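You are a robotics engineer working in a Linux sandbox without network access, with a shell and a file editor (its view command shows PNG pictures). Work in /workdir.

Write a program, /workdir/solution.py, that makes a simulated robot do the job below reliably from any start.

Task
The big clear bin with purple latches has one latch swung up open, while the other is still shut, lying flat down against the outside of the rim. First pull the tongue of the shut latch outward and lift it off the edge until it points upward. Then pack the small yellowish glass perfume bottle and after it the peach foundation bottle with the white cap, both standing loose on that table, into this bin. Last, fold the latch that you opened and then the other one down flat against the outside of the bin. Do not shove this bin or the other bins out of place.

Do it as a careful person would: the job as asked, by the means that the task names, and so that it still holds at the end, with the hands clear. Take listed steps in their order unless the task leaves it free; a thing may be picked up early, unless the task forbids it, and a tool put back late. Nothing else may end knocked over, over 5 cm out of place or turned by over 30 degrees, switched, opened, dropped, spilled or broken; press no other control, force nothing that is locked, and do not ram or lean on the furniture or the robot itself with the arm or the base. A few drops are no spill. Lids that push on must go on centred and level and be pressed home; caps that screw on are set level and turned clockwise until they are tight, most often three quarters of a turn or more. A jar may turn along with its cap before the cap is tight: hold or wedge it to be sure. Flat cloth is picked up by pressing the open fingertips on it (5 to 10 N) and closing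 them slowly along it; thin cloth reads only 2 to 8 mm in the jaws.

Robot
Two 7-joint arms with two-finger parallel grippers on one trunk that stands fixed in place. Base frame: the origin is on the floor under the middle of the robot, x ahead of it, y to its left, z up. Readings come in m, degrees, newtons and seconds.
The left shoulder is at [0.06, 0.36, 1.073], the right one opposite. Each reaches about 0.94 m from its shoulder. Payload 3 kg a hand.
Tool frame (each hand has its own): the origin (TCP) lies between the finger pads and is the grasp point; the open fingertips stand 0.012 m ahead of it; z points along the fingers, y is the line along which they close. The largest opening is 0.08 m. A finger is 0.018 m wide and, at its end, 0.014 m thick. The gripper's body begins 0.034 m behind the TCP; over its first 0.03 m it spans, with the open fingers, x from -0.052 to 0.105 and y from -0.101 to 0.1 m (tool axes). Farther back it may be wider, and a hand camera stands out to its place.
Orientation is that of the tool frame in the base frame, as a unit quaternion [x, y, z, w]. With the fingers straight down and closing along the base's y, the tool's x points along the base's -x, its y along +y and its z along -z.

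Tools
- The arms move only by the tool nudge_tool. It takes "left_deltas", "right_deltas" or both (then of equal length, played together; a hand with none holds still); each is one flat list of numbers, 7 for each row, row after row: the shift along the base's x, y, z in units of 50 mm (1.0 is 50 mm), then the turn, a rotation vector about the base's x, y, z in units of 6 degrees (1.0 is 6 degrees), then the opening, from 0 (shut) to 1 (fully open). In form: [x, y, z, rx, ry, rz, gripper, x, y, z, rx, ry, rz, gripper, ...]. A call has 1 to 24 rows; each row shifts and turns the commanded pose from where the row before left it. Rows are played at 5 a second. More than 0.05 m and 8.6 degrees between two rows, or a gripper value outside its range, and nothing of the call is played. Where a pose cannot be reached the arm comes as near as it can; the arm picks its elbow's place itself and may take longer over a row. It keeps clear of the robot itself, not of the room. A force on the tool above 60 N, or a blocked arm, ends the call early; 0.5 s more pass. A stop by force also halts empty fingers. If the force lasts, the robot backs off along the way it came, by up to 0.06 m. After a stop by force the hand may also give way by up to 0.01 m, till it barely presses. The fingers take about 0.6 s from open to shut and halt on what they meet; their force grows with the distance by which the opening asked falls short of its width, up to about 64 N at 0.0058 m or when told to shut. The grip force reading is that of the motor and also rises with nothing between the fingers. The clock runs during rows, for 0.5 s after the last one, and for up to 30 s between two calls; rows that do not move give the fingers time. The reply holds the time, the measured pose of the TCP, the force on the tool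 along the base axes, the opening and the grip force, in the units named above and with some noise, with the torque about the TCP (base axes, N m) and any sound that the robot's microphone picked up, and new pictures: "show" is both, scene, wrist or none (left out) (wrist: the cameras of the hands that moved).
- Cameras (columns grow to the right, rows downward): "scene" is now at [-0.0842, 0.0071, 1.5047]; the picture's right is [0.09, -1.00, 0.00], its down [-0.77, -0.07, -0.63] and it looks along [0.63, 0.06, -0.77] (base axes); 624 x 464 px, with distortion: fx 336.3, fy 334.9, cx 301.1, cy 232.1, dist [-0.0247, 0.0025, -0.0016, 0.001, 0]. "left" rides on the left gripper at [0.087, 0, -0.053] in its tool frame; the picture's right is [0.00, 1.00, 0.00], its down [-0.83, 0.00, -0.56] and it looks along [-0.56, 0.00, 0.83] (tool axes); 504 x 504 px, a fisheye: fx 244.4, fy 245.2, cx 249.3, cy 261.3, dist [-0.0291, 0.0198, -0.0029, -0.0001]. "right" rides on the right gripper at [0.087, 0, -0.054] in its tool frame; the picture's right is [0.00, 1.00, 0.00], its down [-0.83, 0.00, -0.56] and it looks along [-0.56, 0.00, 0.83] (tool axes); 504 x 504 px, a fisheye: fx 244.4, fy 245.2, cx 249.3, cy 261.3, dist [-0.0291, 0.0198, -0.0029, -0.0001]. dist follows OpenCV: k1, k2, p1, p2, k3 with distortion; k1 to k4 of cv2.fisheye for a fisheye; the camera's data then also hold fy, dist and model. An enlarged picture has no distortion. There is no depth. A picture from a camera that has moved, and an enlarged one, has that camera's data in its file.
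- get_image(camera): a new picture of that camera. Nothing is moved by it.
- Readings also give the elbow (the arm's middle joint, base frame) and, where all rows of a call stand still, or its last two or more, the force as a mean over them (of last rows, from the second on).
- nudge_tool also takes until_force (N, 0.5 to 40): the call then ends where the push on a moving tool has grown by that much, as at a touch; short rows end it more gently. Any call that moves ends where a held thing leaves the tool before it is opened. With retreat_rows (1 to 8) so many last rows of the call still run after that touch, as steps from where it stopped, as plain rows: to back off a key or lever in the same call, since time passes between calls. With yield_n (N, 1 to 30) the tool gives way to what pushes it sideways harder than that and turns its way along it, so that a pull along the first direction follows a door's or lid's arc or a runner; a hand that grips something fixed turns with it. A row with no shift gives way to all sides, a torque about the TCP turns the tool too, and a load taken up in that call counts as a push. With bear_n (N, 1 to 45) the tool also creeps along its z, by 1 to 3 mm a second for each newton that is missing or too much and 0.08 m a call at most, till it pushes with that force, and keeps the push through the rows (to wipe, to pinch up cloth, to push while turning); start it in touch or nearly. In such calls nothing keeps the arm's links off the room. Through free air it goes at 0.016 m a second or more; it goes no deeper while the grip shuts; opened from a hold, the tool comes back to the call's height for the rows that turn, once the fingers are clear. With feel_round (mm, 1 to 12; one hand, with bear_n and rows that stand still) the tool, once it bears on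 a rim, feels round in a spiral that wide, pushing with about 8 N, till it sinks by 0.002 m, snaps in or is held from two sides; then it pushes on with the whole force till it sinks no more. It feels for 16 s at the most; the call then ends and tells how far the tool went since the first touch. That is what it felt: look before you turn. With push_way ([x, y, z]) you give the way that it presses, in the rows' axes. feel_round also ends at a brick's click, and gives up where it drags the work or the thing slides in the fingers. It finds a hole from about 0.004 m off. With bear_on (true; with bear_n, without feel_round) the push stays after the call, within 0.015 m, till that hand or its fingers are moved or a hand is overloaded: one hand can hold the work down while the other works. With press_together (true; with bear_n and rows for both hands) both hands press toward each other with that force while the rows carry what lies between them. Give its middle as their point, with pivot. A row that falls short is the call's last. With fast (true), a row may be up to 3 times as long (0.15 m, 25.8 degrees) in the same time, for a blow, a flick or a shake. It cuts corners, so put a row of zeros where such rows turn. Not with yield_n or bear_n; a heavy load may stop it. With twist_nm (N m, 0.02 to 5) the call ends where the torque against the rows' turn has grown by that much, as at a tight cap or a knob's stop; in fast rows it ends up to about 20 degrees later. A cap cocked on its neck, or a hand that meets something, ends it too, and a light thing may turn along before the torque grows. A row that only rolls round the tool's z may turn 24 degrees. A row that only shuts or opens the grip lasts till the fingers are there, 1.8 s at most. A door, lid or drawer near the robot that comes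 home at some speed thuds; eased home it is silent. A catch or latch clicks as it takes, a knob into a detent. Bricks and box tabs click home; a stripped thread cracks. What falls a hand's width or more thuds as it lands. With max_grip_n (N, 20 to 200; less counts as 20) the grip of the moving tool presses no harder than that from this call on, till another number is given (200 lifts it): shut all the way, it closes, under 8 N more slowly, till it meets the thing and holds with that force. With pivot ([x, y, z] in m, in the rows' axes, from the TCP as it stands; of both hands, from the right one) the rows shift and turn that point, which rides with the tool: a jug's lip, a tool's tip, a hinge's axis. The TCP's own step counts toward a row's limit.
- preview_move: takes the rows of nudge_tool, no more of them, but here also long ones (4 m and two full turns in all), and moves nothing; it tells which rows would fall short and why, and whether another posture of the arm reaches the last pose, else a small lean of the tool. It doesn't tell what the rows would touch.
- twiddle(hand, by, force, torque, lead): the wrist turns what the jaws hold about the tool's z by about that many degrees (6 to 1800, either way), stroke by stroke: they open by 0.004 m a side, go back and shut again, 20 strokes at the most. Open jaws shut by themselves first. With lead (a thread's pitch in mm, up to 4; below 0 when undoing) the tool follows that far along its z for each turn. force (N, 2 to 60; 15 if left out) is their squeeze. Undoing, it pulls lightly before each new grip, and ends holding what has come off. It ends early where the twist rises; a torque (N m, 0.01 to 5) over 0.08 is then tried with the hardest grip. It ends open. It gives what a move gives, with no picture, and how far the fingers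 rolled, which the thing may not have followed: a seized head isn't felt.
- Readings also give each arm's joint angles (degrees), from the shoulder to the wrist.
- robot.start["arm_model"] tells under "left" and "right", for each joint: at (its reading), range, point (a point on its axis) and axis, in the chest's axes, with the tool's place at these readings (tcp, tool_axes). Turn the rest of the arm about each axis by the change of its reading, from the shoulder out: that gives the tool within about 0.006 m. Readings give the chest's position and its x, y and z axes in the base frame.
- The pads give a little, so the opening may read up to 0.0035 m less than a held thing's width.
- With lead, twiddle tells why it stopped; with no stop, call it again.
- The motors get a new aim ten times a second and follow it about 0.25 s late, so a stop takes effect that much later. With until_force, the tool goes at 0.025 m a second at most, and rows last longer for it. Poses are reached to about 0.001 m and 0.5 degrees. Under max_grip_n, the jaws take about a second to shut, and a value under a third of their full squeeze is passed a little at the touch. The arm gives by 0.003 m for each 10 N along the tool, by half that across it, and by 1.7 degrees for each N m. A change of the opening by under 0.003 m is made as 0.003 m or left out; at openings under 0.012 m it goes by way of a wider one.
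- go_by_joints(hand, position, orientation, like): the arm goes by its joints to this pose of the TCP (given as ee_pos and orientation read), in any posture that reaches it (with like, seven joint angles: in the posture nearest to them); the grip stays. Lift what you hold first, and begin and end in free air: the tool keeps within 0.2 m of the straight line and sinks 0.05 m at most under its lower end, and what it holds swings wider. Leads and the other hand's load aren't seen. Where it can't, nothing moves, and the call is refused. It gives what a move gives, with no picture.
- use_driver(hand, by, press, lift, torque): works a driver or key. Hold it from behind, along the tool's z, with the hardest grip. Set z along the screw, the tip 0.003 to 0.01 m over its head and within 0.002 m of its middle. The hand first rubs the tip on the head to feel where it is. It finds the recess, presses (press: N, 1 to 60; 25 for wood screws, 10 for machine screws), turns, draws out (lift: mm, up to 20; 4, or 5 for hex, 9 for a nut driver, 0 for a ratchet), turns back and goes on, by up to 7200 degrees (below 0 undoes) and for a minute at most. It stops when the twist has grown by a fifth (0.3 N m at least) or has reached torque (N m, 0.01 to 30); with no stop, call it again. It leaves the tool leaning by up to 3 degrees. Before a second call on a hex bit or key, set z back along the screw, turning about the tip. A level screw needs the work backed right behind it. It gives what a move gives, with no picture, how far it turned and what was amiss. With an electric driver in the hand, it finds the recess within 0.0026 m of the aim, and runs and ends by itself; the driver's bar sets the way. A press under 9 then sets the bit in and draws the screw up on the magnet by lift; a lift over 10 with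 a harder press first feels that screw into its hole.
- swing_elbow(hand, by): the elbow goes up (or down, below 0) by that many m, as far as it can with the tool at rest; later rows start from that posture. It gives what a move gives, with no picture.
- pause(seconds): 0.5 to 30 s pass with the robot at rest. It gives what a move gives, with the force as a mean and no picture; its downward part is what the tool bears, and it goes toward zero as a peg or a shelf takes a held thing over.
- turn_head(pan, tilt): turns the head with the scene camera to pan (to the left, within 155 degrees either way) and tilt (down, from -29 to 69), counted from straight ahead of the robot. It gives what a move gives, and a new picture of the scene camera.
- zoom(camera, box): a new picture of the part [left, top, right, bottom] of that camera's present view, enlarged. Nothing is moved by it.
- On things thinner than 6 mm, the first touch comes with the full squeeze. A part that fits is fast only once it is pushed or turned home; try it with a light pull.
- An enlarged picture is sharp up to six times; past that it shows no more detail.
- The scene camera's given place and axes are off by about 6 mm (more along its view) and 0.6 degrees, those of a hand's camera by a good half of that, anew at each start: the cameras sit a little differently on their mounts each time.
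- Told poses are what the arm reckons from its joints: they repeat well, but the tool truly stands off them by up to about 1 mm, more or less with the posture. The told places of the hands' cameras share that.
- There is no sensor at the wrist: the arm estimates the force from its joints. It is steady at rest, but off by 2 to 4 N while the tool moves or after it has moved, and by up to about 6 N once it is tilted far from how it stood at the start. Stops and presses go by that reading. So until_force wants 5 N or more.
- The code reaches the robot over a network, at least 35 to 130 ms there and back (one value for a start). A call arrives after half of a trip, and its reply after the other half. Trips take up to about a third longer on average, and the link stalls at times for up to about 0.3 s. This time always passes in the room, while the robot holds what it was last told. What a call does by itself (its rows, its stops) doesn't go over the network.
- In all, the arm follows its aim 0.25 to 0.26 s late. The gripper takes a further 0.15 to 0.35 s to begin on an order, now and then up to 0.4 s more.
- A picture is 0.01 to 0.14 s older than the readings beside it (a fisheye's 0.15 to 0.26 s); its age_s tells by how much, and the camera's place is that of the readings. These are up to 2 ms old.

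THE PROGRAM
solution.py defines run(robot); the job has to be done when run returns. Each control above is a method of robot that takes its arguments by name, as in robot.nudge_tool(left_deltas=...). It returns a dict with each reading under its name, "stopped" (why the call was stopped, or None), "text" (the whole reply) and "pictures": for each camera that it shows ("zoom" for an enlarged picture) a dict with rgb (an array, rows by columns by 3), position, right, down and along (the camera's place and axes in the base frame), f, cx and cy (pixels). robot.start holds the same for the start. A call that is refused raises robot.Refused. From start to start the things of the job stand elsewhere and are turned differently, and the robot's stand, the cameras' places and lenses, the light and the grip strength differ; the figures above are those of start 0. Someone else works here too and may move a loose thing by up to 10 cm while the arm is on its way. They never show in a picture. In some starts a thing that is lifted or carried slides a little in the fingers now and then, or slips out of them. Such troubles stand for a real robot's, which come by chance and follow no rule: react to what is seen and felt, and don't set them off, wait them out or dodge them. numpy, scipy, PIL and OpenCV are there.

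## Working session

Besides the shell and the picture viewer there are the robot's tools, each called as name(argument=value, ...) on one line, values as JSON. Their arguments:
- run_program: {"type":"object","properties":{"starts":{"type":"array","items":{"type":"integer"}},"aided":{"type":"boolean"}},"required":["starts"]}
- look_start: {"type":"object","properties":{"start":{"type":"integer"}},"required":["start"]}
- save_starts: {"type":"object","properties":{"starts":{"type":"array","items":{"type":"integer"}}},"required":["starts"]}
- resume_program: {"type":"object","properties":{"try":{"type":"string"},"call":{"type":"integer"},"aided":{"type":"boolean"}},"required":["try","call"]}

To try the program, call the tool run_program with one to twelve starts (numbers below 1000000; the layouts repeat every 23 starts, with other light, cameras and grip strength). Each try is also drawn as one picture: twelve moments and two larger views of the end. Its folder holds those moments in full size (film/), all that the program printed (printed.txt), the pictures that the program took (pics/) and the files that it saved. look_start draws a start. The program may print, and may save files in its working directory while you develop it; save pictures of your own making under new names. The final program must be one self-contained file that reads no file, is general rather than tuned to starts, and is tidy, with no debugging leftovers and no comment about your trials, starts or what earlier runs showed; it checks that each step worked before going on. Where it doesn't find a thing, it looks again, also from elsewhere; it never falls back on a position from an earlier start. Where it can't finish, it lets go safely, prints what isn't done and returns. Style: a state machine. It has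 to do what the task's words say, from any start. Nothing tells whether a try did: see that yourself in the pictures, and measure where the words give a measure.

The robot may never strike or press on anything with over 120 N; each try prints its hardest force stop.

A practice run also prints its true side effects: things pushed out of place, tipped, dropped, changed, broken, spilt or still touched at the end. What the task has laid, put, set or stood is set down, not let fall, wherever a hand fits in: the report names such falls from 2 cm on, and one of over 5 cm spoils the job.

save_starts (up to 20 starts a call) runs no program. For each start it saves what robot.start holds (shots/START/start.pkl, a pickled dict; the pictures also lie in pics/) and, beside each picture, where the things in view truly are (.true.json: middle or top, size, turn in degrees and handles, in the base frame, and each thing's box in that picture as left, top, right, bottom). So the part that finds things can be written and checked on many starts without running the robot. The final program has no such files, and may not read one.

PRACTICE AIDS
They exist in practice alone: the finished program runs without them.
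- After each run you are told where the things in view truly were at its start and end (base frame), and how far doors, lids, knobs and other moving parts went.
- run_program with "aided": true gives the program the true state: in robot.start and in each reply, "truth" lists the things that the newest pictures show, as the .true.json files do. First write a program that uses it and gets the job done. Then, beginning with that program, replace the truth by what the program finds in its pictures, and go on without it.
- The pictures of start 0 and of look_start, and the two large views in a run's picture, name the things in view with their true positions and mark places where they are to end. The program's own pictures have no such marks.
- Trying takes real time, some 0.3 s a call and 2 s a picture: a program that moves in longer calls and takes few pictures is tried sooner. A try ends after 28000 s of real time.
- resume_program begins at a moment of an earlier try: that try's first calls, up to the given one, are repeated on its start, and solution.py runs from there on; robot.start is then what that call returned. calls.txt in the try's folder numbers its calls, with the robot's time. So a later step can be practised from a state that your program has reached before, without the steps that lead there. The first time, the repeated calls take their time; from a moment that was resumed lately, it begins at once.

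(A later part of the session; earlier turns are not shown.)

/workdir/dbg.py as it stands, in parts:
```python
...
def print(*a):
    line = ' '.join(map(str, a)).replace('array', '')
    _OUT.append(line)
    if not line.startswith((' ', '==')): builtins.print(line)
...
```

```bash
cd /workdir && cat src/j_job.py
```

```text
# ---------------------------------------------------------------- the job

class State(Enum):
    FIND_BIN = auto()
    PULL_TONGUE = auto()
    LIFT_TONGUE = auto()
    FIND_CARTONS = auto()
    SURVEY_TABLE = auto()
    PICK = auto()
    RAKE = auto()
    SET_ASIDE = auto()
    STOW = auto()
    CHECK_PACKED = auto()
    FOLD_LATCH = auto()
    PRESS_HOME = auto()
    DONE = auto()
    GIVEN_UP = auto()


AFTER_TROUBLE = {
    State.FIND_BIN: State.FIND_BIN,
    State.PULL_TONGUE: State.FIND_BIN,
    State.LIFT_TONGUE: State.FIND_BIN,
    State.FIND_CARTONS: State.FIND_BIN,
    State.SURVEY_TABLE: State.SURVEY_TABLE,
    State.PICK: State.SURVEY_TABLE,
    State.RAKE: State.SURVEY_TABLE,
    State.SET_ASIDE: State.SURVEY_TABLE,
    State.STOW: State.FIND_BIN,
    State.CHECK_PACKED: State.SURVEY_TABLE,
    State.FOLD_LATCH: State.FIND_BIN,
    State.PRESS_HOME: State.FIND_BIN,
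}
MOST_TROUBLES = {State.PICK: 12, State.RAKE: 6, State.SET_ASIDE: 10, State.STOW: 10, State.FOLD_LATCH: 5}   # else 3
MOST_STATES = 160

# Views of a latch: dip and swing.
CALIBRATION_VIEWS = (90, 40), (85, 10), (60, -10), (55, 30), (30, 20), (30, -25)
QUICK_VIEWS = (90, 40), (75, 20), (65, -5)

# A latch's angles.
SHUT_ANGLE = 5.5         # under this it is in its catch
HANGING_ANGLE = 25       # under this it hangs before its catch
OPEN_ANGLE = 168

# Where the end of the outer finger's pad goes: mm outward and upward from the hinge.
# To hook the tongue, each with the hand's dip:
HOOK_IN = (14, -41, 55), (-13, -41, 55), (-13, -38.5, 66)
# To lift it, each under the angle that it brings the tongue to:
SWEEP_UP = {-90: (-12.5, -41), 15: (-12, -35), 30: (-2.5, -33), 57: (4, -27), 90: (8, -17), 120: (7, -8),
            144: (8, 8), 165: (5, 14), 180: (0, 17)}
SWEEP_DIP = 55
# To fold it:
SWEEP_DOWN = (-24, 10), (-2, 10), (6, 6), (12, 2), (14, -5), (12.5, -10), (11, -15), (10, -26)
FOLD_OPENING = 0.034
# To press it home, and to back the bin's other end meanwhile:
PRESS_FROM = 16, -23
BACK_FROM = 7, -11
PRESS_DIP = 70
PRESS_TRAVELS = 0.034, 0.041, 0.044    # of each hand, attempt by attempt; the arms give by most of it

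# Heights of the empty hand over the table.
TRAVEL_HEIGHT = 0.30
HOVER_HEIGHT = 0.24

SURE = 0.33              # least score at which a bottle counts as seen


class Job:
    def __init__(self, robot):
        self.robot = robot
        self.arms = [Arm(robot, side) for side in ('left', 'right')]
        self.bin = None
        self.table = None
        self.bin_spots = []
        self.loose = {}          # bottles by kind
        self.packed = {}
        self.unseen_in_bin = {}  # bottles that left the fingers over the bin and have not been seen since
        self.blocked = []        # poses at which a hand met something on its way to a bottle
        self.doubted = []        # places at which a glance did not find a bottle again
        self.move = None         # of the bottle in the hand
        self.opened = False
        self.folded = 0
        self.troubles = Counter()

    # ------------------------------------------------------------ the state machine

    def run(self):
        state = State.FIND_BIN
        for _ in range(MOST_STATES):
            if state in (State.DONE, State.GIVEN_UP):
                break
            try:
                state = getattr(self, state.name.lower())()
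            except Exception as trouble:
                print(f'{state.name}: {trouble}')
                self.troubles[state] += 1
                self.make_safe()
                state = AFTER_TROUBLE[state] if self.troubles[state] < MOST_TROUBLES.get(state, 3) else State.GIVEN_UP
        self.withdraw()
        print('Done.' if state is State.DONE else 'Not done: ' + '; '.join(self.left_to_do()) + '.')

    def left_to_do(self):
        return (([] if self.opened else ['open the shut latch'])
                + [f'pack the {kind.name}' for kind in self.to_pack()]
                + ['fold the latch that was shut', 'fold the other latch'][self.folded:])

    def to_pack(self):
        return [kind for kind in (PERFUME, FOUNDATION) if kind not in self.packed]

    def next_step(self):
        if not self.to_pack():
            return State.FOLD_LATCH if self.folded < 2 else State.DONE
        angle = self.bin.latch(0).angle
        if self.opened and angle > OPEN_ANGLE:
            return State.FIND_CARTONS
        return State.PULL_TONGUE if angle < SHUT_ANGLE else State.LIFT_TONGUE

    def make_safe(self):
        """Set a bottle that is still held down on the nearest free place of the table."""
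        if self.move is None:
            return
        grip = self.move.grip
        arm, planner = grip.arm, self.planner(grip.kind)
        spots = sorted(planner.free_spots(), key=lambda spot: np.linalg.norm(spot - arm.aim[0]))
        targets = (target for spot in spots for target, _ in planner.set_downs(grip, spot))
        try:
            self.set_down(next(targets, self.move.grasp))
        except (Trouble, self.robot.Refused) as trouble:
            print(f'setting the bottle down: {trouble}')
        if self.move:
            arm.follow([lifted(arm.aim, -0.35)], step=0.005, until_force=6)
            self.let_go()

    def withdraw(self):
        self.make_safe()
        for arm in self.arms:
            try:
                self.park(arm)
            except (Trouble, self.robot.Refused) as trouble:
                print(f'withdrawing: {trouble}')

    # ------------------------------------------------------------ getting about and looking

    def over_table(self, height):
        return self.bin.centre[2] + height

    def travel_height(self):
        return self.over_table(TRAVEL_HEIGHT) if self.bin else min(arm.rest[0][2] for arm in self.arms) - 0.15

    def park(self, arm):
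        if np.linalg.norm(arm.aim[0] - arm.rest[0]) > 0.05:
            arm.go(*arm.route(arm.rest, self.travel_height()))

    def use(self, arm):
        """Get the other arm out of this one's way."""
        for other in self.arms:
            if other is not arm:
                self.park(other)
        return arm

    def best_arm(self, pose):
        return self.use(max(self.arms, key=lambda arm: arm.spare_reach(pose)))

    def pictures_from(self, arm, poses):
        """Pictures from those of the poses that the arm gets to."""
        pictures = []
        for pose in poses:
            way = [pose] if pictures else arm.route(pose, self.travel_height())
            if arm.can_follow(way):
                arm.go(way[0], step=0.03)
                arm.opening = MAX_OPENING
                arm.arrive(*way)
                pictures.append(arm.look())
        return pictures

    def look_at(self, arm, target, distance, slope, swings):
        pictures = self.pictures_from(arm, [arm.view_of(target, distance, slope, swing) for swing in swings])
        if len(pictures) < 2:
            raise Trouble(f'the {arm.side} hand gets no view of {np.round(target, 2)}')
        return [self.table.view(picture) for picture in pictures]

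    def measure(self, arm, latch):
        """Look at a latch closely. A hand's first look also calibrates its camera."""
        calibrate = arm.mount is None
        views = CALIBRATION_VIEWS if calibrate else QUICK_VIEWS
        pictures = self.pictures_from(arm, [arm.leaned(latch.view(*view), latch.hinge) for view in views])
        mount = np.zeros(6) if calibrate else arm.mount
        latch, arm.mount = measure_latch(pictures, latch, 0.008 if self.bin else 0.2, mount, calibrate)
        return latch

    def remeasure(self, arm, index):
        self.bin.latches[index] = self.measure(arm, self.bin.latch(index))
        return self.bin.latch(index)

    def planner(self, kind):
        others = [bottle for bottle in (*self.loose.values(), *self.packed.values()) if bottle.kind is not kind]
        return Planner(self.arms, self.bin, self.table, self.bin_spots, others, self.blocked)

    # ------------------------------------------------------------ finding things

    def expected_latches(self):
        """Rough places of the two latches: as last measured, or else as the first pictures show them."""
        if self.bin:
            return [latch.hinge for latch in self.bin.latches]
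        return find_latch_pair([Picture(data) for data in self.robot.start['pictures'].values()])

    def search_latches(self):
        """Rough places of the two latches, from new pictures."""
        for arm in self.arms:
            self.park(arm)
        pictures = [arm.look() for arm in self.arms]
        for pan in (0, -30, 30, -60, 60):
            pictures.append(Picture(self.robot.turn_head(pan=pan, tilt=45)['pictures']['scene']))
            pair = pan > 0 and find_latch_pair(pictures)
            if pair:
                return pair
        return None

    def measure_bin(self, pair):
        if not pair:
            raise Trouble('no bin with two purple latches is in view')
        pair = sorted(pair, key=lambda point: -point[1])
        latches = []
        for point, opposite in (pair, pair[::-1]):
            if self.bin:
                point = level(point) + self.over_table(HINGE_HEIGHT) * UP
            guess = Latch(point, unit(level(point - opposite)), 0.0)
            latches.append(self.measure(self.best_arm(guess.view(45, 0)), guess))
        latches = min(([first, second] for first in latches[0].readings() for second in latches[1].readings()),
                      key=lambda both: abs(both[0].hinge[2] - both[1].hinge[2]) > 0.008)
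        apart = latches[1].hinge - latches[0].hinge
        if abs(np.linalg.norm(apart) - HINGE_SPAN) > 0.012 or abs(apart[2]) > 0.008:
            raise Trouble('the purple things are not the latches of the big bin')
        if self.bin:
            return Bin(sorted(latches, key=lambda latch: -latch.out @ self.bin.latches[0].out))
        return Bin(sorted(latches, key=lambda latch: latch.angle))

    def find_bin(self):
        try:
            self.bin = self.measure_bin(self.expected_latches())
        except Trouble as trouble:
            print(f'Searching for the bin, since {trouble}.')
            self.bin = self.measure_bin(self.search_latches())
        self.table = self.table or TableMap(self.bin.centre - 0.42 * self.bin.axes[:, 1])
        return self.next_step()

    def find_cartons(self):
        """Look for level places in the bin. Those seen before still count if a bottle now hides them."""
        latch = self.bin.latch(0)
        over = self.bin.centre + (RIM_HEIGHT + 0.1) * UP
        arm = self.best_arm((over, hand_down(latch.ahead)))
        for shifts in ((-0.06, 0.06), (-0.1, 0, 0.1)):
            poses = [arm.drawn_in((over + shift * latch.out, hand_down(latch.ahead))) for shift in shifts]
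            pictures = self.pictures_from(arm, poses)
            spots = find_cartons(pictures, self.bin.centre, self.bin.axes) if len(pictures) > 1 else []
            if len(spots) >= len(self.bin_spots):
                self.bin_spots = spots
            if len(self.bin_spots) > 2:
                break
        if not self.bin_spots:
            raise Trouble('no level place for the bottles is seen in the bin')
        return State.CHECK_PACKED if self.to_pack()[0] in self.unseen_in_bin else State.SURVEY_TABLE

    def survey_table(self):
        """Find the loose bottles and the bare table: beside the shut latch first, then all round the bin."""
        self.loose = {}
        latch = self.bin.latch(0)
        everywhere = grid(self.table.around, 0.9, 0.005).reshape(-1, 3)
        everywhere = everywhere[cdist(everywhere, [arm.shoulder for arm in self.arms]).min(1) < 1.0]
        for out, ahead in ((0.27, 0), (0.1, -0.15), (0.5, -0.15), (0.75, 0), (-0.19, -0.3), (-0.55, 0)):
            target = latch.at(out, -HINGE_HEIGHT) + ahead * latch.ahead
            try:
                arm = self.best_arm((target + 0.2 * latch.out, hand_down(latch.ahead)))
                views = self.look_at(arm, target, 0.55, 36, (-30, 0, 30))
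            except Trouble:
                continue
            for view in views:
                self.table.add(view)
            on_table = (self.table.at(self.table.room(), everywhere) > -0.08) & ~self.bin.covers(everywhere, -0.015)
            for kind in self.to_pack():
                if kind not in self.loose and on_table.any():
                    bottle, sure = find_bottle(views, kind, everywhere[on_table])
                    if sure > SURE:
                        self.loose[kind] = bottle
                        self.unseen_in_bin.pop(kind, None)
            if len(self.loose) == len(self.to_pack()):
                break
        kind = self.to_pack()[0]
        if kind in self.loose:
            return State.PICK
        if not self.is_in_bin(kind):
            if kind not in self.unseen_in_bin:
                raise Trouble(f'the {kind.name} is nowhere in view')
            print(f'The {kind.name} left the fingers over the bin and is not on the table, but is not seen clearly.')
            self.packed[kind] = self.unseen_in_bin[kind]
        return self.next_step()

    def is_in_bin(self, kind):
        """Look into the bin for a bottle, and note it as packed if it is there."""
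        near = np.mean([self.bin.centre, *self.bin_spots], axis=0)
        arm = self.best_arm((near, hand_down(self.bin.axes[:, 0])))
        places = grid(self.bin.centre, 0.23, 0.005).reshape(-1, 3)
        places = places[self.bin.covers(places, -0.02)]
        heights = self.bin_spots[0][2] - self.bin.centre[2], 0.005, 0.035, 0.075
        for distance, slope in ((0.3, 32), (0.33, 15)):
            views = self.look_at(arm, level(near) + self.over_table(0.08) * UP, distance, slope, (-35, 0, 35))
            bottle, sure = max((find_bottle(views, kind, places + height * UP, on_table=False) for height in heights),
                               key=lambda found: found[1])
            if sure > SURE:
                self.packed[kind] = bottle
                return True
        return False

    # ------------------------------------------------------------ the latches

    def opening_arm(self):
        return self.best_arm(self.bin.latch(0).view(45, 0))

    def come_down_to(self, arm, pose):
        """Bring the hand down beside a latch, feeling for anything in the way."""
        above = raised(pose, self.over_table(HOVER_HEIGHT))
        arm.opening = MAX_OPENING
        arm.arrive(*arm.route(above, above[0][2]))
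        arm.arrive(pose, step=0.005, until_force=12)

    def pull_tongue(self):
        """Lever the tongue out of its catch, the way a bottle opener works.

        The back of the outer pad hooks the tongue's end, and the hand tilts till its palm bears on the hinge.
        So the catch's force stays within the hand, and the bin is not dragged along when the hand rolls outward.
        """
        arm = self.opening_arm()
        latch = self.remeasure(arm, 0)
        for tilt in (12, 13, 14):
            outside, behind, hooked = (latch.finger_at(*step) for step in HOOK_IN)
            clamped = swung(hooked, latch.tongue(TONGUE_LENGTH), np.cross(hooked[1][:, 2], latch.ahead), tilt)
            pulled, eased = (swung(pose, latch.hinge, np.cross(latch.out, UP), 20) for pose in (clamped, hooked))
            self.come_down_to(arm, outside)
            try:
                arm.go(behind, hooked, step=0.004, swing=3, settle=1)
                arm.go(clamped, swing=1, settle=2)
                arm.go(pulled, eased, swing=2)
            finally:
                arm.follow([latch.finger_at(-6, *HOOK_IN[0][1:]), outside], step=0.004, swing=3)
            latch = self.remeasure(arm, 0)
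            if latch.angle >= SHUT_ANGLE:
                return State.LIFT_TONGUE
        raise Trouble('the tongue does not come out of its catch')

    def lift_tongue(self):
        """Swing the loose tongue up with one finger."""
        arm = self.opening_arm()
        latch = self.bin.latch(0)
        for _ in range(3):
            first = max(angle for angle in SWEEP_UP if angle < latch.angle - 20)
            path = [latch.finger_at(*point, SWEEP_DIP) for angle, point in SWEEP_UP.items() if angle >= first]
            self.come_down_to(arm, shifted(path[0], 0.035 * latch.out))
            arm.go(*path, step=0.004, settle=1)
            arm.go(shifted(arm.aim, 0.03 * latch.out), step=0.01)
            latch = self.remeasure(arm, 0)
            if latch.angle > OPEN_ANGLE:
                self.opened = True
                return self.next_step()
        raise Trouble(f'the latch only opened to {latch.angle:.0f} degrees')

    def latch_to_fold(self):
        """The latch whose turn it is, measured anew, and the arm that saw it."""
        latch = self.bin.latch(self.folded)
        arm = self.best_arm((latch.hinge, latch.hand(90)))
        return self.remeasure(arm, self.folded), arm

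    def note_folded(self, latch):
        if latch.angle >= SHUT_ANGLE:
            raise Trouble(f'the latch still stands off by {latch.angle:.0f} degrees')
        self.folded += 1
        return self.next_step()

    def fold_latch(self):
        latch, arm = self.latch_to_fold()
        if latch.angle >= SHUT_ANGLE:
            self.fold_down(arm, latch)
            latch, _ = self.latch_to_fold()
        return State.PRESS_HOME if SHUT_ANGLE <= latch.angle < HANGING_ANGLE else self.note_folded(latch)

    def fold_down(self, arm, latch):
        """Push the tongue out and down with one finger, then squeeze it home against the wall."""
        for along in (0, 0.015, 0.03):
            at = latch.nearer(along)
            above = at.finger_at(SWEEP_DOWN[0][0], 45, 90, FOLD_OPENING)
            path = [at.finger_at(*point, 90, FOLD_OPENING) for point in SWEEP_DOWN]
            if arm.reaches(above, *path, raised(path[-1], above[0][2])):
                break
        arm.opening = FOLD_OPENING
        arm.arrive(*arm.route(above, above[0][2]))
        arm.arrive(path[0], step=0.012)
        arm.go(*path[1:], step=0.004, settle=1)
        for opening in (0.027, 0.021, 0.015, 0):
            arm.jaws(opening, max_grip_n=55)
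        arm.jaws(FOLD_OPENING)
        arm.go(raised(arm.aim, above[0][2]), step=0.02)

    def press_home(self):
        """Where the catch is too stiff for the jaws, one arm pushes the tongue and the other backs the bin."""
        latch = self.bin.latch(self.folded)
        other_end = Latch(latch.at(-HINGE_SPAN, 0), -latch.out, 0.0)
        presser, backer = self.arms if latch.out[1] > 0 else self.arms[::-1]
        poses = {backer: self.push_pose(backer, other_end, BACK_FROM, (0.064, 0.09)),
                 presser: self.push_pose(presser, latch, PRESS_FROM, (0.03,))}
        self.use(backer)
        for arm, pose in poses.items():
            self.come_down_to(arm, pose)
        outward = PRESS_TRAVELS[self.troubles[State.PRESS_HOME]] * latch.out
        shift_together(self.robot, {presser: -outward, backer: outward})
        shift_together(self.robot, {presser: outward, backer: -outward})
        for arm in self.arms:
            arm.arrive(raised(arm.aim, self.over_table(HOVER_HEIGHT)), step=0.02)
        return self.note_folded(self.latch_to_fold()[0])

    @staticmethod
    def push_pose(arm, latch, point, alongs):
        """A pose from which to push on an end of the bin, leaned no more than the arm's reach calls for."""
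        for lean, along in product((0, 12, 24, 34), alongs):
            at = latch.nearer(along)
            pose = swung(at.finger_at(*point, PRESS_DIP), at.at(0, point[1] * MM), np.cross(at.ahead, UP), lean)
            if arm.reaches(pose):
                return pose
        raise Trouble(f'the {arm.side} hand does not reach its end of the bin')

    # ------------------------------------------------------------ the bottles

    def pick(self):
        """Take the next bottle; or the other one, to set it aside, if it may be what is in the way."""
        kind = self.to_pack()[0]
        bottle = self.look_closely(kind)
        move = self.choose_move(bottle, pack=True)
        for other in list(self.loose.values()):
            if move is None and other.kind is not kind and np.linalg.norm(other.middle - bottle.middle) < 0.15:
                bottle = self.look_closely(other.kind)
                move = self.choose_move(bottle, pack=False)
        if move is None:
            if self.loose[kind].standing:
                raise Trouble(f'no hand has a way to take the {kind.name}')
            return State.RAKE

        arm = self.use(move.grip.arm)
        arm.opening = BOTTLE_OPENING
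        self.approach(arm, lifted(move.grasp, APPROACH))
        self.confirm_place(arm, bottle)
        self.feel_to(arm, move.grasp)
        arm.jaws(0, max_grip_n=35)
        self.move = move
        self.carry([lifted(arm.aim, 0.02)], step=0.008)
        return State.STOW if self.bin.covers(move.result.middle) else State.SET_ASIDE

    def look_closely(self, kind):
        near = level(self.loose[kind].middle) + self.over_table(0) * UP
        arm = self.best_arm((near + 0.2 * self.bin.latch(0).out, hand_down(self.bin.axes[:, 0])))
        for distance, slope, swings in ((0.31, 38, (-35, 0, 35)), (0.34, 25, (50, 15, -15, -50))):
            views = self.look_at(arm, near + 0.04 * UP, distance, slope, swings)
            for view in views:
                self.table.add(view)
            bottle, sure = find_bottle(views, kind, grid(near, 0.15, 0.005).reshape(-1, 3))
            if sure > SURE:
                self.loose[kind] = bottle
                return bottle
        raise Trouble(f'the {kind.name} is not where it was seen')

    def choose_move(self, bottle, pack):
        """The best move that the robot says it can make, or None."""
        planner = self.planner(bottle.kind)
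        for move in islice(planner.moves(bottle, pack), 90):
            arm = self.use(move.grip.arm)
            way = [*self.way_to(arm, lifted(move.grasp, APPROACH)), move.grasp]
            if arm.can_follow(way):
                if arm.can_follow([*way, *planner.carry(move.grip, move.grasp, move.target), move.target]):
                    return move
        return None

    def way_to(self, arm, pose):
        return arm.route(pose, self.over_table(HOVER_HEIGHT + 0.02))

    def approach(self, arm, pose):
        arm.go(*self.way_to(arm, pose)[:-1])
        self.feel_to(arm, pose, step=0.025)

    def feel_to(self, arm, pose, step=0.005):
        if not arm.follow([pose], step=step, settle=2, until_force=9):
            self.blocked.append(arm.pose)
            raise arm.stoppage()

    def rake(self):
        """Draw a lying bottle that no hand can take out into the open."""
        kind = self.to_pack()[0]
        bottle = self.loose[kind]
        for stroke in self.planner(kind).strokes(bottle)[:30]:
            arm, end = self.use(stroke.arm), shifted(stroke.start, STROKE * stroke.back)
            if arm.can_follow([*self.way_to(arm, stroke.entry), stroke.start, end]):
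                break
        else:
            raise Trouble(f'no hand gets at the {kind.name}')
        arm.opening = 0.0
        self.approach(arm, stroke.entry)
        arm.follow([raised(stroke.start, stroke.entry[0][2])], step=0.004, until_force=6)
        if not arm.follow([lifted(arm.aim, stroke.start[0][2] - arm.aim[0][2])], step=0.003, until_force=5):
            arm.follow([lifted(arm.aim, -0.002)])
        arm.follow([shifted(arm.aim, STROKE * stroke.back)], step=0.004, until_force=25)
        arm.go(lifted(arm.aim, 0.04), step=0.015)
        if np.linalg.norm(self.look_closely(kind).middle - bottle.middle) < 0.003:
            self.blocked.append(stroke.entry)
            raise Trouble(f'the {kind.name} does not come along')
        return State.PICK

    def confirm_place(self, arm, bottle):
        """Glance at the bottle from over it; not twice, if a closer look has shown it to be where it was."""
        if any(np.linalg.norm(bottle.middle - place) < 0.006 for place in self.doubted):
            return
        view = self.table.view(arm.look())
        near = grid(level(bottle.middle) + self.over_table(0) * UP, 0.045, 0.003).reshape(-1, 3)
        seen, sure = find_bottle([view], bottle.kind, near, standing=[bottle.standing])
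        if sure < 0.15 or np.linalg.norm(np.cross(seen.middle - bottle.middle, bottle.axis)) > 0.01:
            self.doubted.append(bottle.middle)
            raise Trouble(f'the {bottle.kind.name} seems to have moved')

    def check_held(self):
        """Tell by the jaws whether the bottle is still in them, once they have had the time to close."""
        grip = self.move.grip
        arm, kind = grip.arm, grip.kind
        if 'left the tool' in (arm.reply['stopped'] or ''):
            arm.jaws(0)
        if abs(arm.width - 2 * kind.radius) > 0.012:
            self.let_go()
            raise Trouble(f'the {kind.name} is not in the fingers')

    def carry(self, poses, step=0.025, **options):
        arm = self.move.grip.arm
        self.check_held()
        arrived = arm.follow(poses, step=step, swing=6, settle=2, **options)
        arm.aim, stoppage = arm.pose, arm.stoppage()
        self.check_held()
        if not arrived:
            raise stoppage

    def set_down(self, pose):
        """Carry the held bottle to a pose and lower it till it rests, which takes two touches at one height."""
        grip = self.move.grip
        arm, last = grip.arm, np.inf
        *across, above = self.planner(grip.kind).carry(grip, arm.aim, pose)
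        self.carry(across)
        self.carry([above], until_force=15)
        for _ in range(5):
            touched = not arm.follow([lifted(pose, -0.02)], step=0.003, until_force=5)
            self.check_held()
            if not touched:
                raise Trouble('there is nothing under the bottle')
            if last - arm.pose[0][2] < 0.002:
                break
            last = arm.pose[0][2]
        if last > pose[0][2] + SLIDE:
            raise Trouble('something is in the way of the bottle')
        self.let_go()

    def let_go(self):
        move, self.move = self.move, None
        arm, kind = move.grip.arm, move.grip.kind
        if self.bin.covers(arm.pose[0], 0.02):
            self.unseen_in_bin[kind] = Bottle(kind, level(arm.pose[0]) + self.bin_spots[0][2] * UP, UP)
        arm.jaws(arm.width + 0.008)
        arm.jaws(BOTTLE_OPENING)
        arm.follow([arm.drawn_in(lifted(arm.aim, 0.04))], step=0.015)

    def set_aside(self):
        bottle = self.move.result
        self.set_down(self.move.target)
        self.loose[bottle.kind] = bottle
        return State.PICK

    def stow(self):
        kind = self.move.grip.kind
        self.set_down(self.move.target)
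        del self.loose[kind]
        return State.CHECK_PACKED

    def check_packed(self):
        return self.next_step() if self.is_in_bin(self.to_pack()[0]) else State.SURVEY_TABLE


def run(robot):
    Job(robot).run()
```

```bash
cd /workdir && ls runs/040_start6918 runs/040_start6918/film | head -40; ls runs/040_start6918/pics | wc -l; cat src/a_base.py src/g_arm.py src/e_bin.py
```

```text
runs/040_start6918:
calls.txt
film
film.png
log.pkl
pics
printed.txt
solution.py
states.pkl
trace.txt

runs/040_start6918/film:
00_0s.png
01_34s.png
02_56s.png
03_96s.png
04_144s.png
05_182s.png
06_259s.png
07_331s.png
08_464s.png
09_642s.png
10_713s.png
11_812s.png
262
"""Open the bin's shut latch, pack two bottles into the bin, fold both latches down."""
from collections import Counter
from dataclasses import dataclass, replace
from enum import Enum, auto
from itertools import islice, product

import cv2
import numpy as np
from scipy.optimize import least_squares
from scipy.spatial.distance import cdist
from scipy.spatial.transform import Rotation

UP = np.array([0.0, 0.0, 1.0])
MM = 0.001

# The bin and its latches.
HINGE_SPAN = 0.376       # from one hinge to the other
HINGE_HEIGHT = 0.177     # over the table
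RIM_HEIGHT = 0.180
RIM_WIDTH = 0.014        # from the hinge to the rim's inner edge
RIM_OVERHANG = 0.035     # over the foot of the wall, at most
BIN_HALF = np.array([0.1285, 0.185])
LATCH_HALF_WIDTH = 0.045
TONGUE_LENGTH = 0.0223
TONGUE_RADIUS = 0.00185
BARREL_RADIUS = 0.00285
CARTON_HALF = np.array([0.0675, 0.026])
CLUTTER_HEIGHT = 0.13    # of the other bins with what is in them
CLUTTER_FLARE = 0.04     # how far their rims may stand out over what looks like bare table

# The hand.
MAX_OPENING = 0.08
BOTTLE_OPENING = 0.06    # around a bottle
FINGERTIP = 0.012        # ahead of the TCP


class Trouble(Exception):
    """A step did not work out."""


# ---------------------------------------------------------------- geometry

def unit(v):
    v = np.asarray(v, float)
    return v / np.linalg.norm(v, axis=-1, keepdims=True)


def turn(axis, degrees):
    return Rotation.from_rotvec(unit(axis) * degrees, degrees=True).as_matrix()


def level(v):
    return np.asarray(v, float) * [1, 1, 0]


def heading(degrees):
    angle = np.radians(degrees)
    return np.stack([np.cos(angle), np.sin(angle), 0 * angle], -1)


def bearing(v):
    return float(np.degrees(np.arctan2(v[1], v[0])))


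def hand_down(ahead, lean=0.0):
    """Tool axes with the fingers down and the camera looking toward `ahead`; `lean` points them that way."""
    x = -unit(level(ahead))
    y = np.cross(-UP, x)
    return turn(y, -lean) @ np.column_stack([x, y, -UP])


def swung(pose, about, axis, degrees):
    """The pose, turned about an axis through a point."""
    spin = turn(axis, degrees)
    return about + spin @ (pose[0] - about), spin @ pose[1]


def raised(pose, height):
    """The pose, moved up to a height if it is under it."""
    place, axes = pose
    return place + max(height - place[2], 0) * UP, axes


def shifted(pose, by):
    return pose[0] + by, pose[1]


def lifted(pose, by):
    return shifted(pose, by * UP)


def spin_between(first, last):
    """The rotation vector, in degrees, from one pose to another."""
    return Rotation.from_matrix(last[1] @ first[1].T).as_rotvec(degrees=True)


def poses_between(first, last, count):
    spin = spin_between(first, last)
    return [(first[0] + share * (last[0] - first[0]),
             Rotation.from_rotvec(share * spin, degrees=True).as_matrix() @ first[1])
            for share in np.linspace(0, 1, count)]


# ---------------------------------------------------------------- moving an arm

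class Arm:
    """One arm. A pose is a pair: the TCP's place and the tool's axes as the columns of a matrix."""

    ROWS_PER_CALL = 24
    REACH_MARGIN = 0.018

    def __init__(self, robot, side):
        self.robot, self.side = robot, side
        self.mount = None
        self.read(robot.start)
        self.aim = self.pose
        self.opening = min(self.width, MAX_OPENING)
        self.camera = (robot.start['pictures'][side]['position'] - self.pose[0]) @ self.pose[1]

        model = robot.start['arm_model'][side]
        joints, finger_axis = np.array(model['point']), np.array(model['tool_axes'][2])
        self.shoulder = robot.start['chest position'] + joints[0] @ np.array(robot.start['chest axes'])
        self.length = np.linalg.norm(joints[3] - joints[0]) + np.linalg.norm(joints[5] - joints[3])
        wrist_to_tcp = np.array(model['tcp']) - joints[5]
        self.wrist_back = wrist_to_tcp @ finger_axis
        self.wrist_aside = np.linalg.norm(np.cross(wrist_to_tcp, finger_axis))
        self.rest = self.shoulder + [0.24, 0.26 * np.sign(self.shoulder[1]), 0.15], hand_down([1, 0, 0])

    def read(self, reply):
        self.reply = reply
        self.pose = (np.array(reply[f'{self.side}_ee_pos'], float),
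                     Rotation.from_quat(reply[f'{self.side}_orientation']).as_matrix())
        self.width = reply[f'{self.side}_width']

    def toward(self, point, swing=0.0):
        """The level direction from the shoulder to a point, turned by some degrees."""
        return heading(bearing(point - self.shoulder) + swing)

    def spare_reach(self, pose):
        """How far the arm is from being stretched at a pose."""
        place, axes = pose
        flange = (place - self.wrist_back * axes[:, 2] - self.shoulder) @ axes
        return self.length - np.hypot(flange[2], np.hypot(*flange[:2]) - self.wrist_aside)

    def reaches(self, *poses):
        return all(self.spare_reach(pose) >= self.REACH_MARGIN for pose in poses)

    def leaned(self, pose, about, most=40):
        """The pose, swung about a point toward the shoulder as far as it takes to reach it."""
        axis = np.cross(pose[1][:, 2], about - self.shoulder)
        poses = [swung(pose, about, axis, degrees) for degrees in range(0, most + 1, 5)]
        return next((pose for pose in poses if self.spare_reach(pose) > 0.025), poses[-1])

    def drawn_in(self, pose):
        """The pose, shifted toward the shoulder as far as it takes to reach it."""
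        place, axes = pose
        for _ in range(4):
            place = place - max(self.REACH_MARGIN + 0.001 - self.spare_reach((place, axes)), 0) * self.toward(place)
        return place, axes

    def view_of(self, target, distance, slope, swing):
        """A pose whose camera sees a target along a line `slope` degrees off the vertical."""
        ahead = self.toward(target, swing)
        axes = hand_down(ahead, max(slope - 28, 0))
        eye = target + distance * (np.cos(np.radians(slope)) * UP - np.sin(np.radians(slope)) * ahead)
        return self.drawn_in((eye - axes @ self.camera, axes))

    def swing_of(self, pose):
        """How far a pose turns the hand from looking away from the shoulder, within what the wrist allows."""
        place, axes = pose
        return (bearing(-axes[:, 0]) - bearing(place - self.shoulder) + 115) % 360 - 115

    def route(self, pose, height, start=None):
        """Poses that lead up to a height, across, and down to a pose, without winding up the wrist."""
        ends = raised(start or self.aim, height), raised(pose, height)
        first, last = (self.drawn_in(self.leaned(end, end[0], 20)) for end in ends)
        swings = self.swing_of(first), self.swing_of(last)
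        if np.ptp(swings) < 100:
            return [first, last, pose]
        midway = (first[0] + last[0]) / 2
        return [first, self.drawn_in((midway, hand_down(self.toward(midway, np.mean(swings))))), last, pose]

    def rows(self, poses, step, swing):
        rows = []
        for before, after in zip([self.aim, *poses], poses):
            shift, spin = after[0] - before[0], spin_between(before, after)
            count = int(np.ceil(max(np.linalg.norm(shift) / step, np.linalg.norm(spin) / swing, 1e-6)))
            rows += [[*shift / count / 0.05, *spin / count / 6, self.opening / MAX_OPENING]] * count
        return rows

    def deltas(self, rows):
        return {f'{self.side}_deltas': [float(value) for row in rows for value in row]}

    def can_follow(self, poses):
        if not self.reaches(*poses):
            return False
        try:
            reply = self.robot.preview_move(**self.deltas(self.rows(poses, 0.25, 60)))
        except self.robot.Refused:
            return False
        return 'fall short' not in reply['text']

    def follow(self, poses, step=0.04, swing=8.0, settle=0, **options):
        """Go through the poses. False if the move was stopped or fell short."""
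        rows = self.rows(poses, step, swing) + [[0] * 6 + [self.opening / MAX_OPENING]] * settle
        for first in range(0, len(rows), self.ROWS_PER_CALL):
            self.read(self.robot.nudge_tool(**self.deltas(rows[first:first + self.ROWS_PER_CALL]), **options))
            if self.reply['stopped'] or 'out of reach' in self.reply['text']:
                self.aim = self.pose
                return False
        self.aim = poses[-1]
        return True

    def go(self, *poses, **options):
        """Go through poses where nothing should stop the hand."""
        if not self.follow(poses, **options):
            raise self.stoppage()

    def stoppage(self):
        return Trouble(f'the {self.side} hand did not get through: {self.reply["stopped"] or "out of reach"}')

    def arrive(self, *poses, **options):
        """Go through poses in free air, and count further moves from where the hand is measured to be."""
        self.go(*poses, settle=2, **options)
        self.aim = self.pose

    def jaws(self, opening, **options):
        self.opening = float(np.clip(opening, 0, MAX_OPENING))
        self.follow([self.aim], settle=2, **options)

    def look(self):
        data = self.robot.get_image(camera=self.side)['pictures'][self.side]
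        return Picture(data) if self.mount is None else Picture(data, self.mount)


def shift_together(robot, shifts):
    """Shift both hands at once, slowly."""
    deltas = {}
    for arm, shift in shifts.items():
        step = np.linalg.norm(shift) / (Arm.ROWS_PER_CALL - 0.5)
        deltas.update(arm.deltas(arm.rows([shifted(arm.aim, shift)], step, 1)))
    reply = robot.nudge_tool(**deltas)
    for arm in shifts:
        arm.read(reply)
        arm.aim = arm.pose


# ---------------------------------------------------------------- room for the hand

class Bin:
    """The big bin, placed by its latches: first the one that was shut, then the other."""

    def __init__(self, latches):
        self.latches = list(latches)

    @property
    def centre(self):
        """The middle of its floor, on the table."""
        return (self.latches[0].hinge + self.latches[1].hinge) / 2 - HINGE_HEIGHT * UP

    @property
    def axes(self):
        along = unit(level(self.latches[1].hinge - self.latches[0].hinge))
        return np.column_stack([np.cross(along, UP), along, UP])

    def latch(self, index):
        """A latch, lined up with the bin's length."""
        return replace(self.latches[index], out=self.axes[:, 1] * (1 if index else -1))

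    def gap(self, points):
        """How far points are outside its rim, seen from above."""
        return (np.abs((points - self.centre) @ self.axes[:, :2]) - BIN_HALF).max(-1)

    def covers(self, points, margin=0.0):
        return self.gap(points) < margin

    def obstacles(self):
        """Points on the walls, outside and inside, and on the latches."""
        square = np.linspace(-1, 1, 40)
        outline = np.array([(s, t)[::order] for s in square for t in (-1, 1) for order in (1, -1)])
        rings = [np.column_stack([outline * (BIN_HALF - inset), np.full(len(outline), RIM_HEIGHT - depth)])
                 for depth in np.arange(0, 0.17, 0.02) for inset in (0, RIM_WIDTH + 0.06 * depth)]
        tongues = [latch.tongue(radius) + along * latch.ahead for latch in self.latches
                   for radius in (0, TONGUE_LENGTH) for along in np.linspace(-1, 1, 10) * LATCH_HALF_WIDTH]
        return np.vstack([self.centre + np.vstack(rings) @ self.axes.T, tongues])


def bottle_obstacles(bottle):
    frame = np.linalg.svd(bottle.axis[None])[2]
    ring = bottle.kind.radius * heading(np.arange(0, 360, 45))[:, :2] @ frame[1:]
    return np.vstack([bottle.base + height * bottle.axis + ring for height in np.linspace(0, bottle.kind.height, 8)])


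def hand_boxes():
    """The hand, opened for a bottle, as boxes in the tool's axes: from and to along x, y and z."""
    gap = BOTTLE_OPENING / 2
    boxes = [(-0.025, 0.025, -0.102, 0.102, -0.11, -0.034),     # body
             (-0.052, 0.105, -0.035, 0.035, -0.085, -0.046),    # camera and its counterweight
             (-0.05, 0.05, -0.095, 0.095, -0.15, -0.107),       # flange
             (-0.11, 0.11, -0.11, 0.11, -0.28, -0.148)]         # wrist
    for sign in (-1, 1):
        boxes += [(-0.01, 0.01, *sorted([sign * gap, sign * (gap + 0.015)]), -0.01, FINGERTIP),
                  (-0.012, 0.012, *sorted([sign * gap, sign * (gap + 0.03)]), -0.034, -0.01)]
    return np.reshape(boxes, (-1, 3, 2))


def clearance(pose, points):
    """How far the hand at a pose is from the nearest of the points; below 0 if one is inside it."""
    place, axes = pose
    local, boxes = (points - place) @ axes, hand_boxes()
    local = local[((local > boxes.min((0, 2)) - 0.03) & (local < boxes.max((0, 2)) + 0.03)).all(1)]
    beyond = np.abs(local[:, None] - boxes.mean(2)) - np.ptp(boxes, axis=2) / 2
    distances = np.linalg.norm(np.maximum(beyond, 0), axis=2) + np.minimum(beyond.max(2), 0)
    return distances.min(initial=0.03)
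```

```bash
cd /workdir && cat src/d_table.py
```

```text
# ---------------------------------------------------------------- finding the bottles and free places

# Colours: ranges of log(red / green), log(blue / green) and log(green), against the table's.
TABLE_COLOUR = (-0.04, 0.04), (-0.08, 0.06), (-0.5, 0.3)
OLIVE = (-0.03, 0.18), (-0.6, -0.25), (0.0, 0.85)
LIT_OLIVE = (-0.03, 0.18), (-0.6, -0.22), (0.5, 1.45)
PEACH = (0.17, 0.42), (-0.25, -0.01), (0.2, 1.3)
LIT_PEACH = (0.14, 0.44), (-0.25, -0.01), (0.6, 1.55)
WHITE = (-0.14, 0.08), (-0.07, 0.22), (0.9, 3.0)
SILVER = (-0.09, 0.1), (-0.08, 0.2), (0.45, 3.0)
COLOUR_SLACK = 0.08, 0.08, 0.2


@dataclass(frozen=True)
class Kind:
    """What a bottle looks like. Heights count from its base."""
    name: str
    radius: float
    height: float
    band: tuple          # the coloured part: from, to, radius
    colours: tuple       # of that part: lying, when it faces the light, and standing
    cap_from: float
    cap_colour: tuple
    grips: tuple         # where to hold it: safely, and at a pinch


PERFUME = Kind('perfume bottle', radius=0.0185, height=0.09, band=(0.004, 0.057, 0.015),
               colours=(LIT_OLIVE, OLIVE), cap_from=0.066, cap_colour=SILVER, grips=(0.065, 0.085))
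FOUNDATION = Kind('foundation bottle', radius=0.0175, height=0.118, band=(0.0, 0.085, 0.0175),
                  colours=(LIT_PEACH, PEACH), cap_from=0.085, cap_colour=WHITE, grips=(0.1, 0.112))


@dataclass
class Bottle:
    kind: Kind
    base: np.ndarray
    axis: np.ndarray

    @property
    def standing(self):
        return bool(self.axis[2] > 0.5)

    @property
    def middle(self):
        return self.base + self.axis * self.kind.height / 2


class TableView:
    """A picture whose colours are judged against the dark table's; `points` lie mostly on bare table."""

    def __init__(self, picture, points):
        self.picture = picture
        self.sample = picture.sample
        self.usable = picture.unobstructed()
        tints = picture.tints(restore_highlights=True)
        points = points[self.sample(self.usable, points) > 0.99]
        seen = np.column_stack([self.sample(tints[..., i], points) for i in range(3)])
        if len(seen) < 30:
            seen = tints[self.usable > 0]
        dark = np.sort(seen[:, 2])[len(seen) // 5]
        self.tints = tints - np.median(seen[np.abs(seen[:, 2] - dark) < 0.25], axis=0)
        self.layers = {}

    def match(self, colour, points):
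        """How well the picture shows a colour at the points, from 0 to 1."""
        if colour not in self.layers:
            low, high = np.transpose(colour)
            fits = np.minimum(self.tints - low, high - self.tints) / COLOUR_SLACK + 1
            self.layers[colour] = np.clip(fits, 0, 1).min(2) * self.usable
        return self.sample(self.layers[colour], points)


def grid(centre, half, step):
    steps = np.arange(-round(half / step), round(half / step) + 1) * step
    return centre + np.stack(np.broadcast_arrays(steps[:, None], steps, 0), -1)


def bottle_evidence(view, kind, bases, axes, on_table):
    """For each trial place of a bottle: how well a view bears it out, and how much that view can tell."""
    low, high, radius = kind.band
    upright = bool(axes[0, 2] > 0.5)
    sight = view.picture.eye - (bases + axes * (low + high) / 2)
    distance = np.linalg.norm(sight, axis=1)
    blur = 0.001 + 0.006 * np.median(distance)
    side = np.cross(axes, unit(sight)) + 1e-9
    slant = np.linalg.norm(side, axis=1)
    frame = np.stack([axes, unit(side), np.cross(unit(side), axes)], 1)
    stretch = 1 / np.maximum(slant, 0.25)[:, None]
    slope = (unit(sight) * axes).sum(1)[:, None] * stretch

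    def share(colour, part, fractions, offsets):
        """Mean match over points along a part of the bottle's outline, at offsets from its middle line."""
        fractions, offsets = np.reshape(fractions, (-1, 1, 1)), np.array(offsets)
        depth = np.sqrt(np.maximum(radius ** 2 - offsets ** 2, 0))
        first = low + np.minimum(2 * depth * slope, 0)
        last = np.clip(high + 2 * depth * slope, high, kind.cap_from)
        margin = blur * stretch
        start, stop = {'band': (first + margin, last - margin),
                       'past': (first - margin, last + margin),
                       'cap': (kind.cap_from, kind.height),
                       'top': (kind.height, kind.height)}[part]
        if part == 'top':
            depth = depth * (1 - 2 * fractions)
        local = np.stack(np.broadcast_arrays(start + fractions * (stop - start), offsets, depth), -1)
        return view.match(colour, bases[:, None] + local @ frame).mean((0, 2))

    along = np.linspace(0, 1, 6)
    middle = (-radius / 2, 0, radius / 2)
    flanks = [sign * (radius + blur + np.array([0, 0.006])) for sign in (-1, 1)]
    colour = kind.colours[upright]
    inside = share(colour, 'band', along, (0.0025 - radius, *middle, radius - 0.0025))
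    beside = np.maximum(*(share(colour, 'band', along, flank) for flank in flanks))
    past = share(colour, 'past', (0, 1), middle)
    cap = share(kind.cap_colour, 'top' if upright else 'cap', (0.2, 0.5, 0.8), middle)
    score = (inside - 0.8 * beside - 0.35 * past) * (0.55 + 0.45 * cap)
    if on_table:
        bare = np.maximum(*(share(TABLE_COLOUR, 'band', along[:3], 1.4 * flank) for flank in flanks))
        score *= 0.4 + 0.6 * bare
    ends = bases[:, None] + np.array([[low], [high]]) * axes[:, None]
    weight = view.sample(view.usable, ends).min(1) * np.clip(2.5 * slant - 0.4, 0, 1) / distance
    return score, weight


def bottle_scores(views, kind, bases, axes, on_table=True):
    scores, weights = np.swapaxes([bottle_evidence(view, kind, bases, axes, on_table) for view in views], 0, 1)
    return (scores * weights).sum(0) / (weights.sum(0) + 0.3)


def find_bottle(views, kind, places, on_table=True, standing=(True, False)):
    """The bottle of a kind, standing or lying at one of the places, and how sure that is (up to 1)."""
    low, high, _ = kind.band
    middle = (low + high) / 2

    def poses(trials, upright):
        """Bases and axes for rows of x, y and bearing."""
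        feet = np.column_stack([trials[:, :2], np.full(len(trials), places[0, 2])])
        if upright:
            return feet, np.tile(UP, (len(trials), 1))
        axes = heading(trials[:, 2])
        return feet + kind.radius * UP - middle * axes, axes

    def best(trials, upright):
        scores = bottle_scores(views, kind, *poses(trials, upright), on_table)
        return trials[np.argmax(scores)], scores.max()

    found, sure = None, 0.0
    for upright in standing:
        middles = places + (middle if upright else kind.radius) * UP
        likely = sum(view.match(kind.colours[upright], middles) for view in views)
        if on_table:
            ring = middles[:, None] + 0.035 * heading(np.arange(0, 360, 45))
            near = likely > 0.3
            likely[near] *= 0.2 + sum(view.match(TABLE_COLOUR, ring[near]).mean(1) for view in views)
        picked = places[np.argsort(-likely)[:1500 if upright else 300]]
        bearings = [0] if upright else range(0, 360, 15)
        trial, score = best(np.array([(*place[:2], b) for place in picked for b in bearings]), upright)
        for step in (0.002, 0.0007):
            shifts = grid(np.zeros(3), 3 * step, step).reshape(-1, 3)
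            spins = [0] if upright else np.arange(-3, 4) * step * 1500
            trial, score = best(np.vstack([trial + shifts + spin * UP for spin in spins]), upright)
        if score > sure + (0 if upright else 0.05):
            (base,), (axis,) = poses(trial[None], upright)
            found, sure = Bottle(kind, base, axis), score
    return found, sure


class TableMap:
    """Where the table has been seen to be bare."""

    CELL = 0.01

    def __init__(self, around):
        self.around = around
        self.cells = grid(around, 1.0, self.CELL)
        self.bare = np.zeros(self.cells.shape[:2], np.uint8)

    def view(self, picture):
        known = self.cells[self.room() > 0.03]
        return TableView(picture, known if len(known) > 100 else grid(self.around, 0.25, self.CELL).reshape(-1, 3))

    def add(self, view):
        bare = (view.match(TABLE_COLOUR, self.cells) > 0.6).astype(np.uint8)
        self.bare |= cv2.morphologyEx(bare, cv2.MORPH_OPEN, np.ones((4, 4)))

    def at(self, layer, points):
        """Values of a layer of this map under the points (..., 3)."""
        index = np.round((points - self.cells[0, 0])[..., :2] / self.CELL).astype(int).clip(0, len(layer) - 1)
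        return layer[index[..., 0], index[..., 1]]

    def clutter(self):
        """Cells that belong to anything wider than a bottle, or lie off the table."""
        wide = cv2.morphologyEx(1 - self.bare, cv2.MORPH_OPEN, np.ones((7, 7)))
        return 1 - max(blobs(wide == 0, 100), key=np.sum, default=wide == 0).astype(np.uint8)

    def room(self):
        """For each cell, how far the bare table extends around it; below 0, how far off the bare table is."""
        clutter = self.clutter()
        inside, outside = (cv2.distanceTransform(mask, cv2.DIST_L2, 5) for mask in (1 - clutter, clutter))
        return (inside - outside) * self.CELL

    def obstacles(self):
        """Points in the bins that border on the bare table, which are wider at the top.

        What has no table between itself and the robot is not a bin, but the air before the table's edge.
        """
        room = self.room()
        inward = -unit(level(self.cells))
        air = ~np.any([self.at(room, self.cells + far * inward) > 0 for far in np.arange(0, 0.3, 0.02)], axis=0)
        apart = cv2.distanceTransform(((room > 0) | air).astype(np.uint8), cv2.DIST_L2, 5) * self.CELL
        return np.vstack([self.cells[(apart <= share * CLUTTER_FLARE) & (room > -0.07)] + share * CLUTTER_HEIGHT * UP
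                          for share in np.linspace(0.2, 1, 5)])


def find_cartons(pictures, centre, axes):
    """Level places to stand a bottle on, the best first: the tops of the flat pale cartons in the bin.

    The far carton comes first, being harder to get at. Of a carton's ends, only that toward the wall counts:
    the other may overhang what the carton lies on.
    """
    step = 0.002
    u, v = (np.arange(0.01 - half, half - 0.01, step) for half in BIN_HALF)
    floor = centre + u[:, None, None] * axes[:, 0] + v[:, None] * axes[:, 1]

    def paleness(picture, height):
        green = picture.sample(picture.rgb[..., 1], floor + height * UP)
        usual, bright = np.percentile(green, [50, 93])
        return np.clip(2.5 * (green - usual) / (bright - usual + 1) - 0.75, 0, 1)

    heights = np.arange(0.01, 0.075, 0.003)
    stacks = [np.array([paleness(picture, height) for picture in pictures]) for height in heights]
    index = np.argmax([stack.min(0).sum() / (stack.max(0).sum() + 1) for stack in stacks])
    pale = stacks[index].min(0).astype(np.float32)

    offsets = grid(np.zeros(3), 0.08, step)
    bearings = np.arange(0, 180, 3)
    fits = []
    for degrees in bearings:
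        beyond = (np.abs(offsets @ turn(UP, degrees))[..., :2] - CARTON_HALF).max(2)
        face, edge, surround = beyond < 0, (beyond < 0) & (beyond > -0.008), (beyond > 0) & (beyond < 0.008)
        kernel = 0.5 * face / face.sum() + 0.5 * edge / edge.sum() - 0.7 * surround / surround.sum()
        fits.append(cv2.filter2D(pale, -1, kernel, borderType=cv2.BORDER_CONSTANT))
    fits, middles, ends = np.array(fits), [], []
    while fits.max() > 0.55:
        k, i, j = np.unravel_index(np.argmax(fits), fits.shape)
        middle, carton_axes = floor[i, j] + heights[index] * UP, axes @ turn(UP, bearings[k])
        middles.append(middle)
        ends.append(middle + 0.04 * carton_axes[:, 0] * np.sign((middle - centre) @ carton_axes[:, 0]))
        fits[:, (np.abs((floor - middle) @ carton_axes[:, :2]) < 1.8 * CARTON_HALF).all(2)] = 0
    ahead = axes[:, 0] * np.sign(axes[:, 0] @ centre)
    return sorted(middles, key=lambda spot: -spot @ ahead) + ends
```

```bash
cd /workdir && cat runs/040_start6918/calls.txt | sed -n 1,5p; grep -n "touch\|changed by" runs/040_start6918/calls.txt | head -20; ls runs/040_start6918/pics | grep png | sed -n 25,80p | tr '\n' ' '; python3 -c "
from PIL import Image
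import glob
fs=sorted(glob.glob('runs/040_start6918/film/*.png'))
ims=[Image.open(f) for f in fs[4:10]]
print(ims[0].size)
w,h=ims[0].size
m=Image.new('RGB',(w*3,h*2))
for i,im in enumerate(ims): m.paste(im,((i%3)*w,(i//3)*h))
m.thumbnail((1800,1200)); m.save('v/a.png')"
```

```text
1 4.2 s nudge_tool
2 4.3 s preview_move
3 5.0 s nudge_tool
4 8.0 s nudge_tool
5 8.1 s get_image
122_left.png 127_left.png 133_right.png 137_right.png 141_right.png 146_right.png 150_right.png 155_right.png 161_right.png 166_right.png 171_right.png 175_right.png 180_right.png 184_right.png 188_right.png 194_right.png 207_right.png 211_right.png 216_right.png 220_right.png 224_right.png 228_right.png 234_right.png 240_right.png 244_right.png 248_right.png 253_right.png 257_right.png 261_right.png 267_right.png 272_right.png 276_right.png 280_right.png 285_right.png 289_right.png 293_right.png 299_right.png 304_right.png 308_right.png 312_right.png 317_right.png 321_right.png 325_right.png 330_right.png 336_right.png 340_right.png 344_right.png 348_right.png 353_right.png 357_right.png 362_right.png 368_right.png 372_right.png 376_right.png 380_right.png 384_right.png (640, 400)
```

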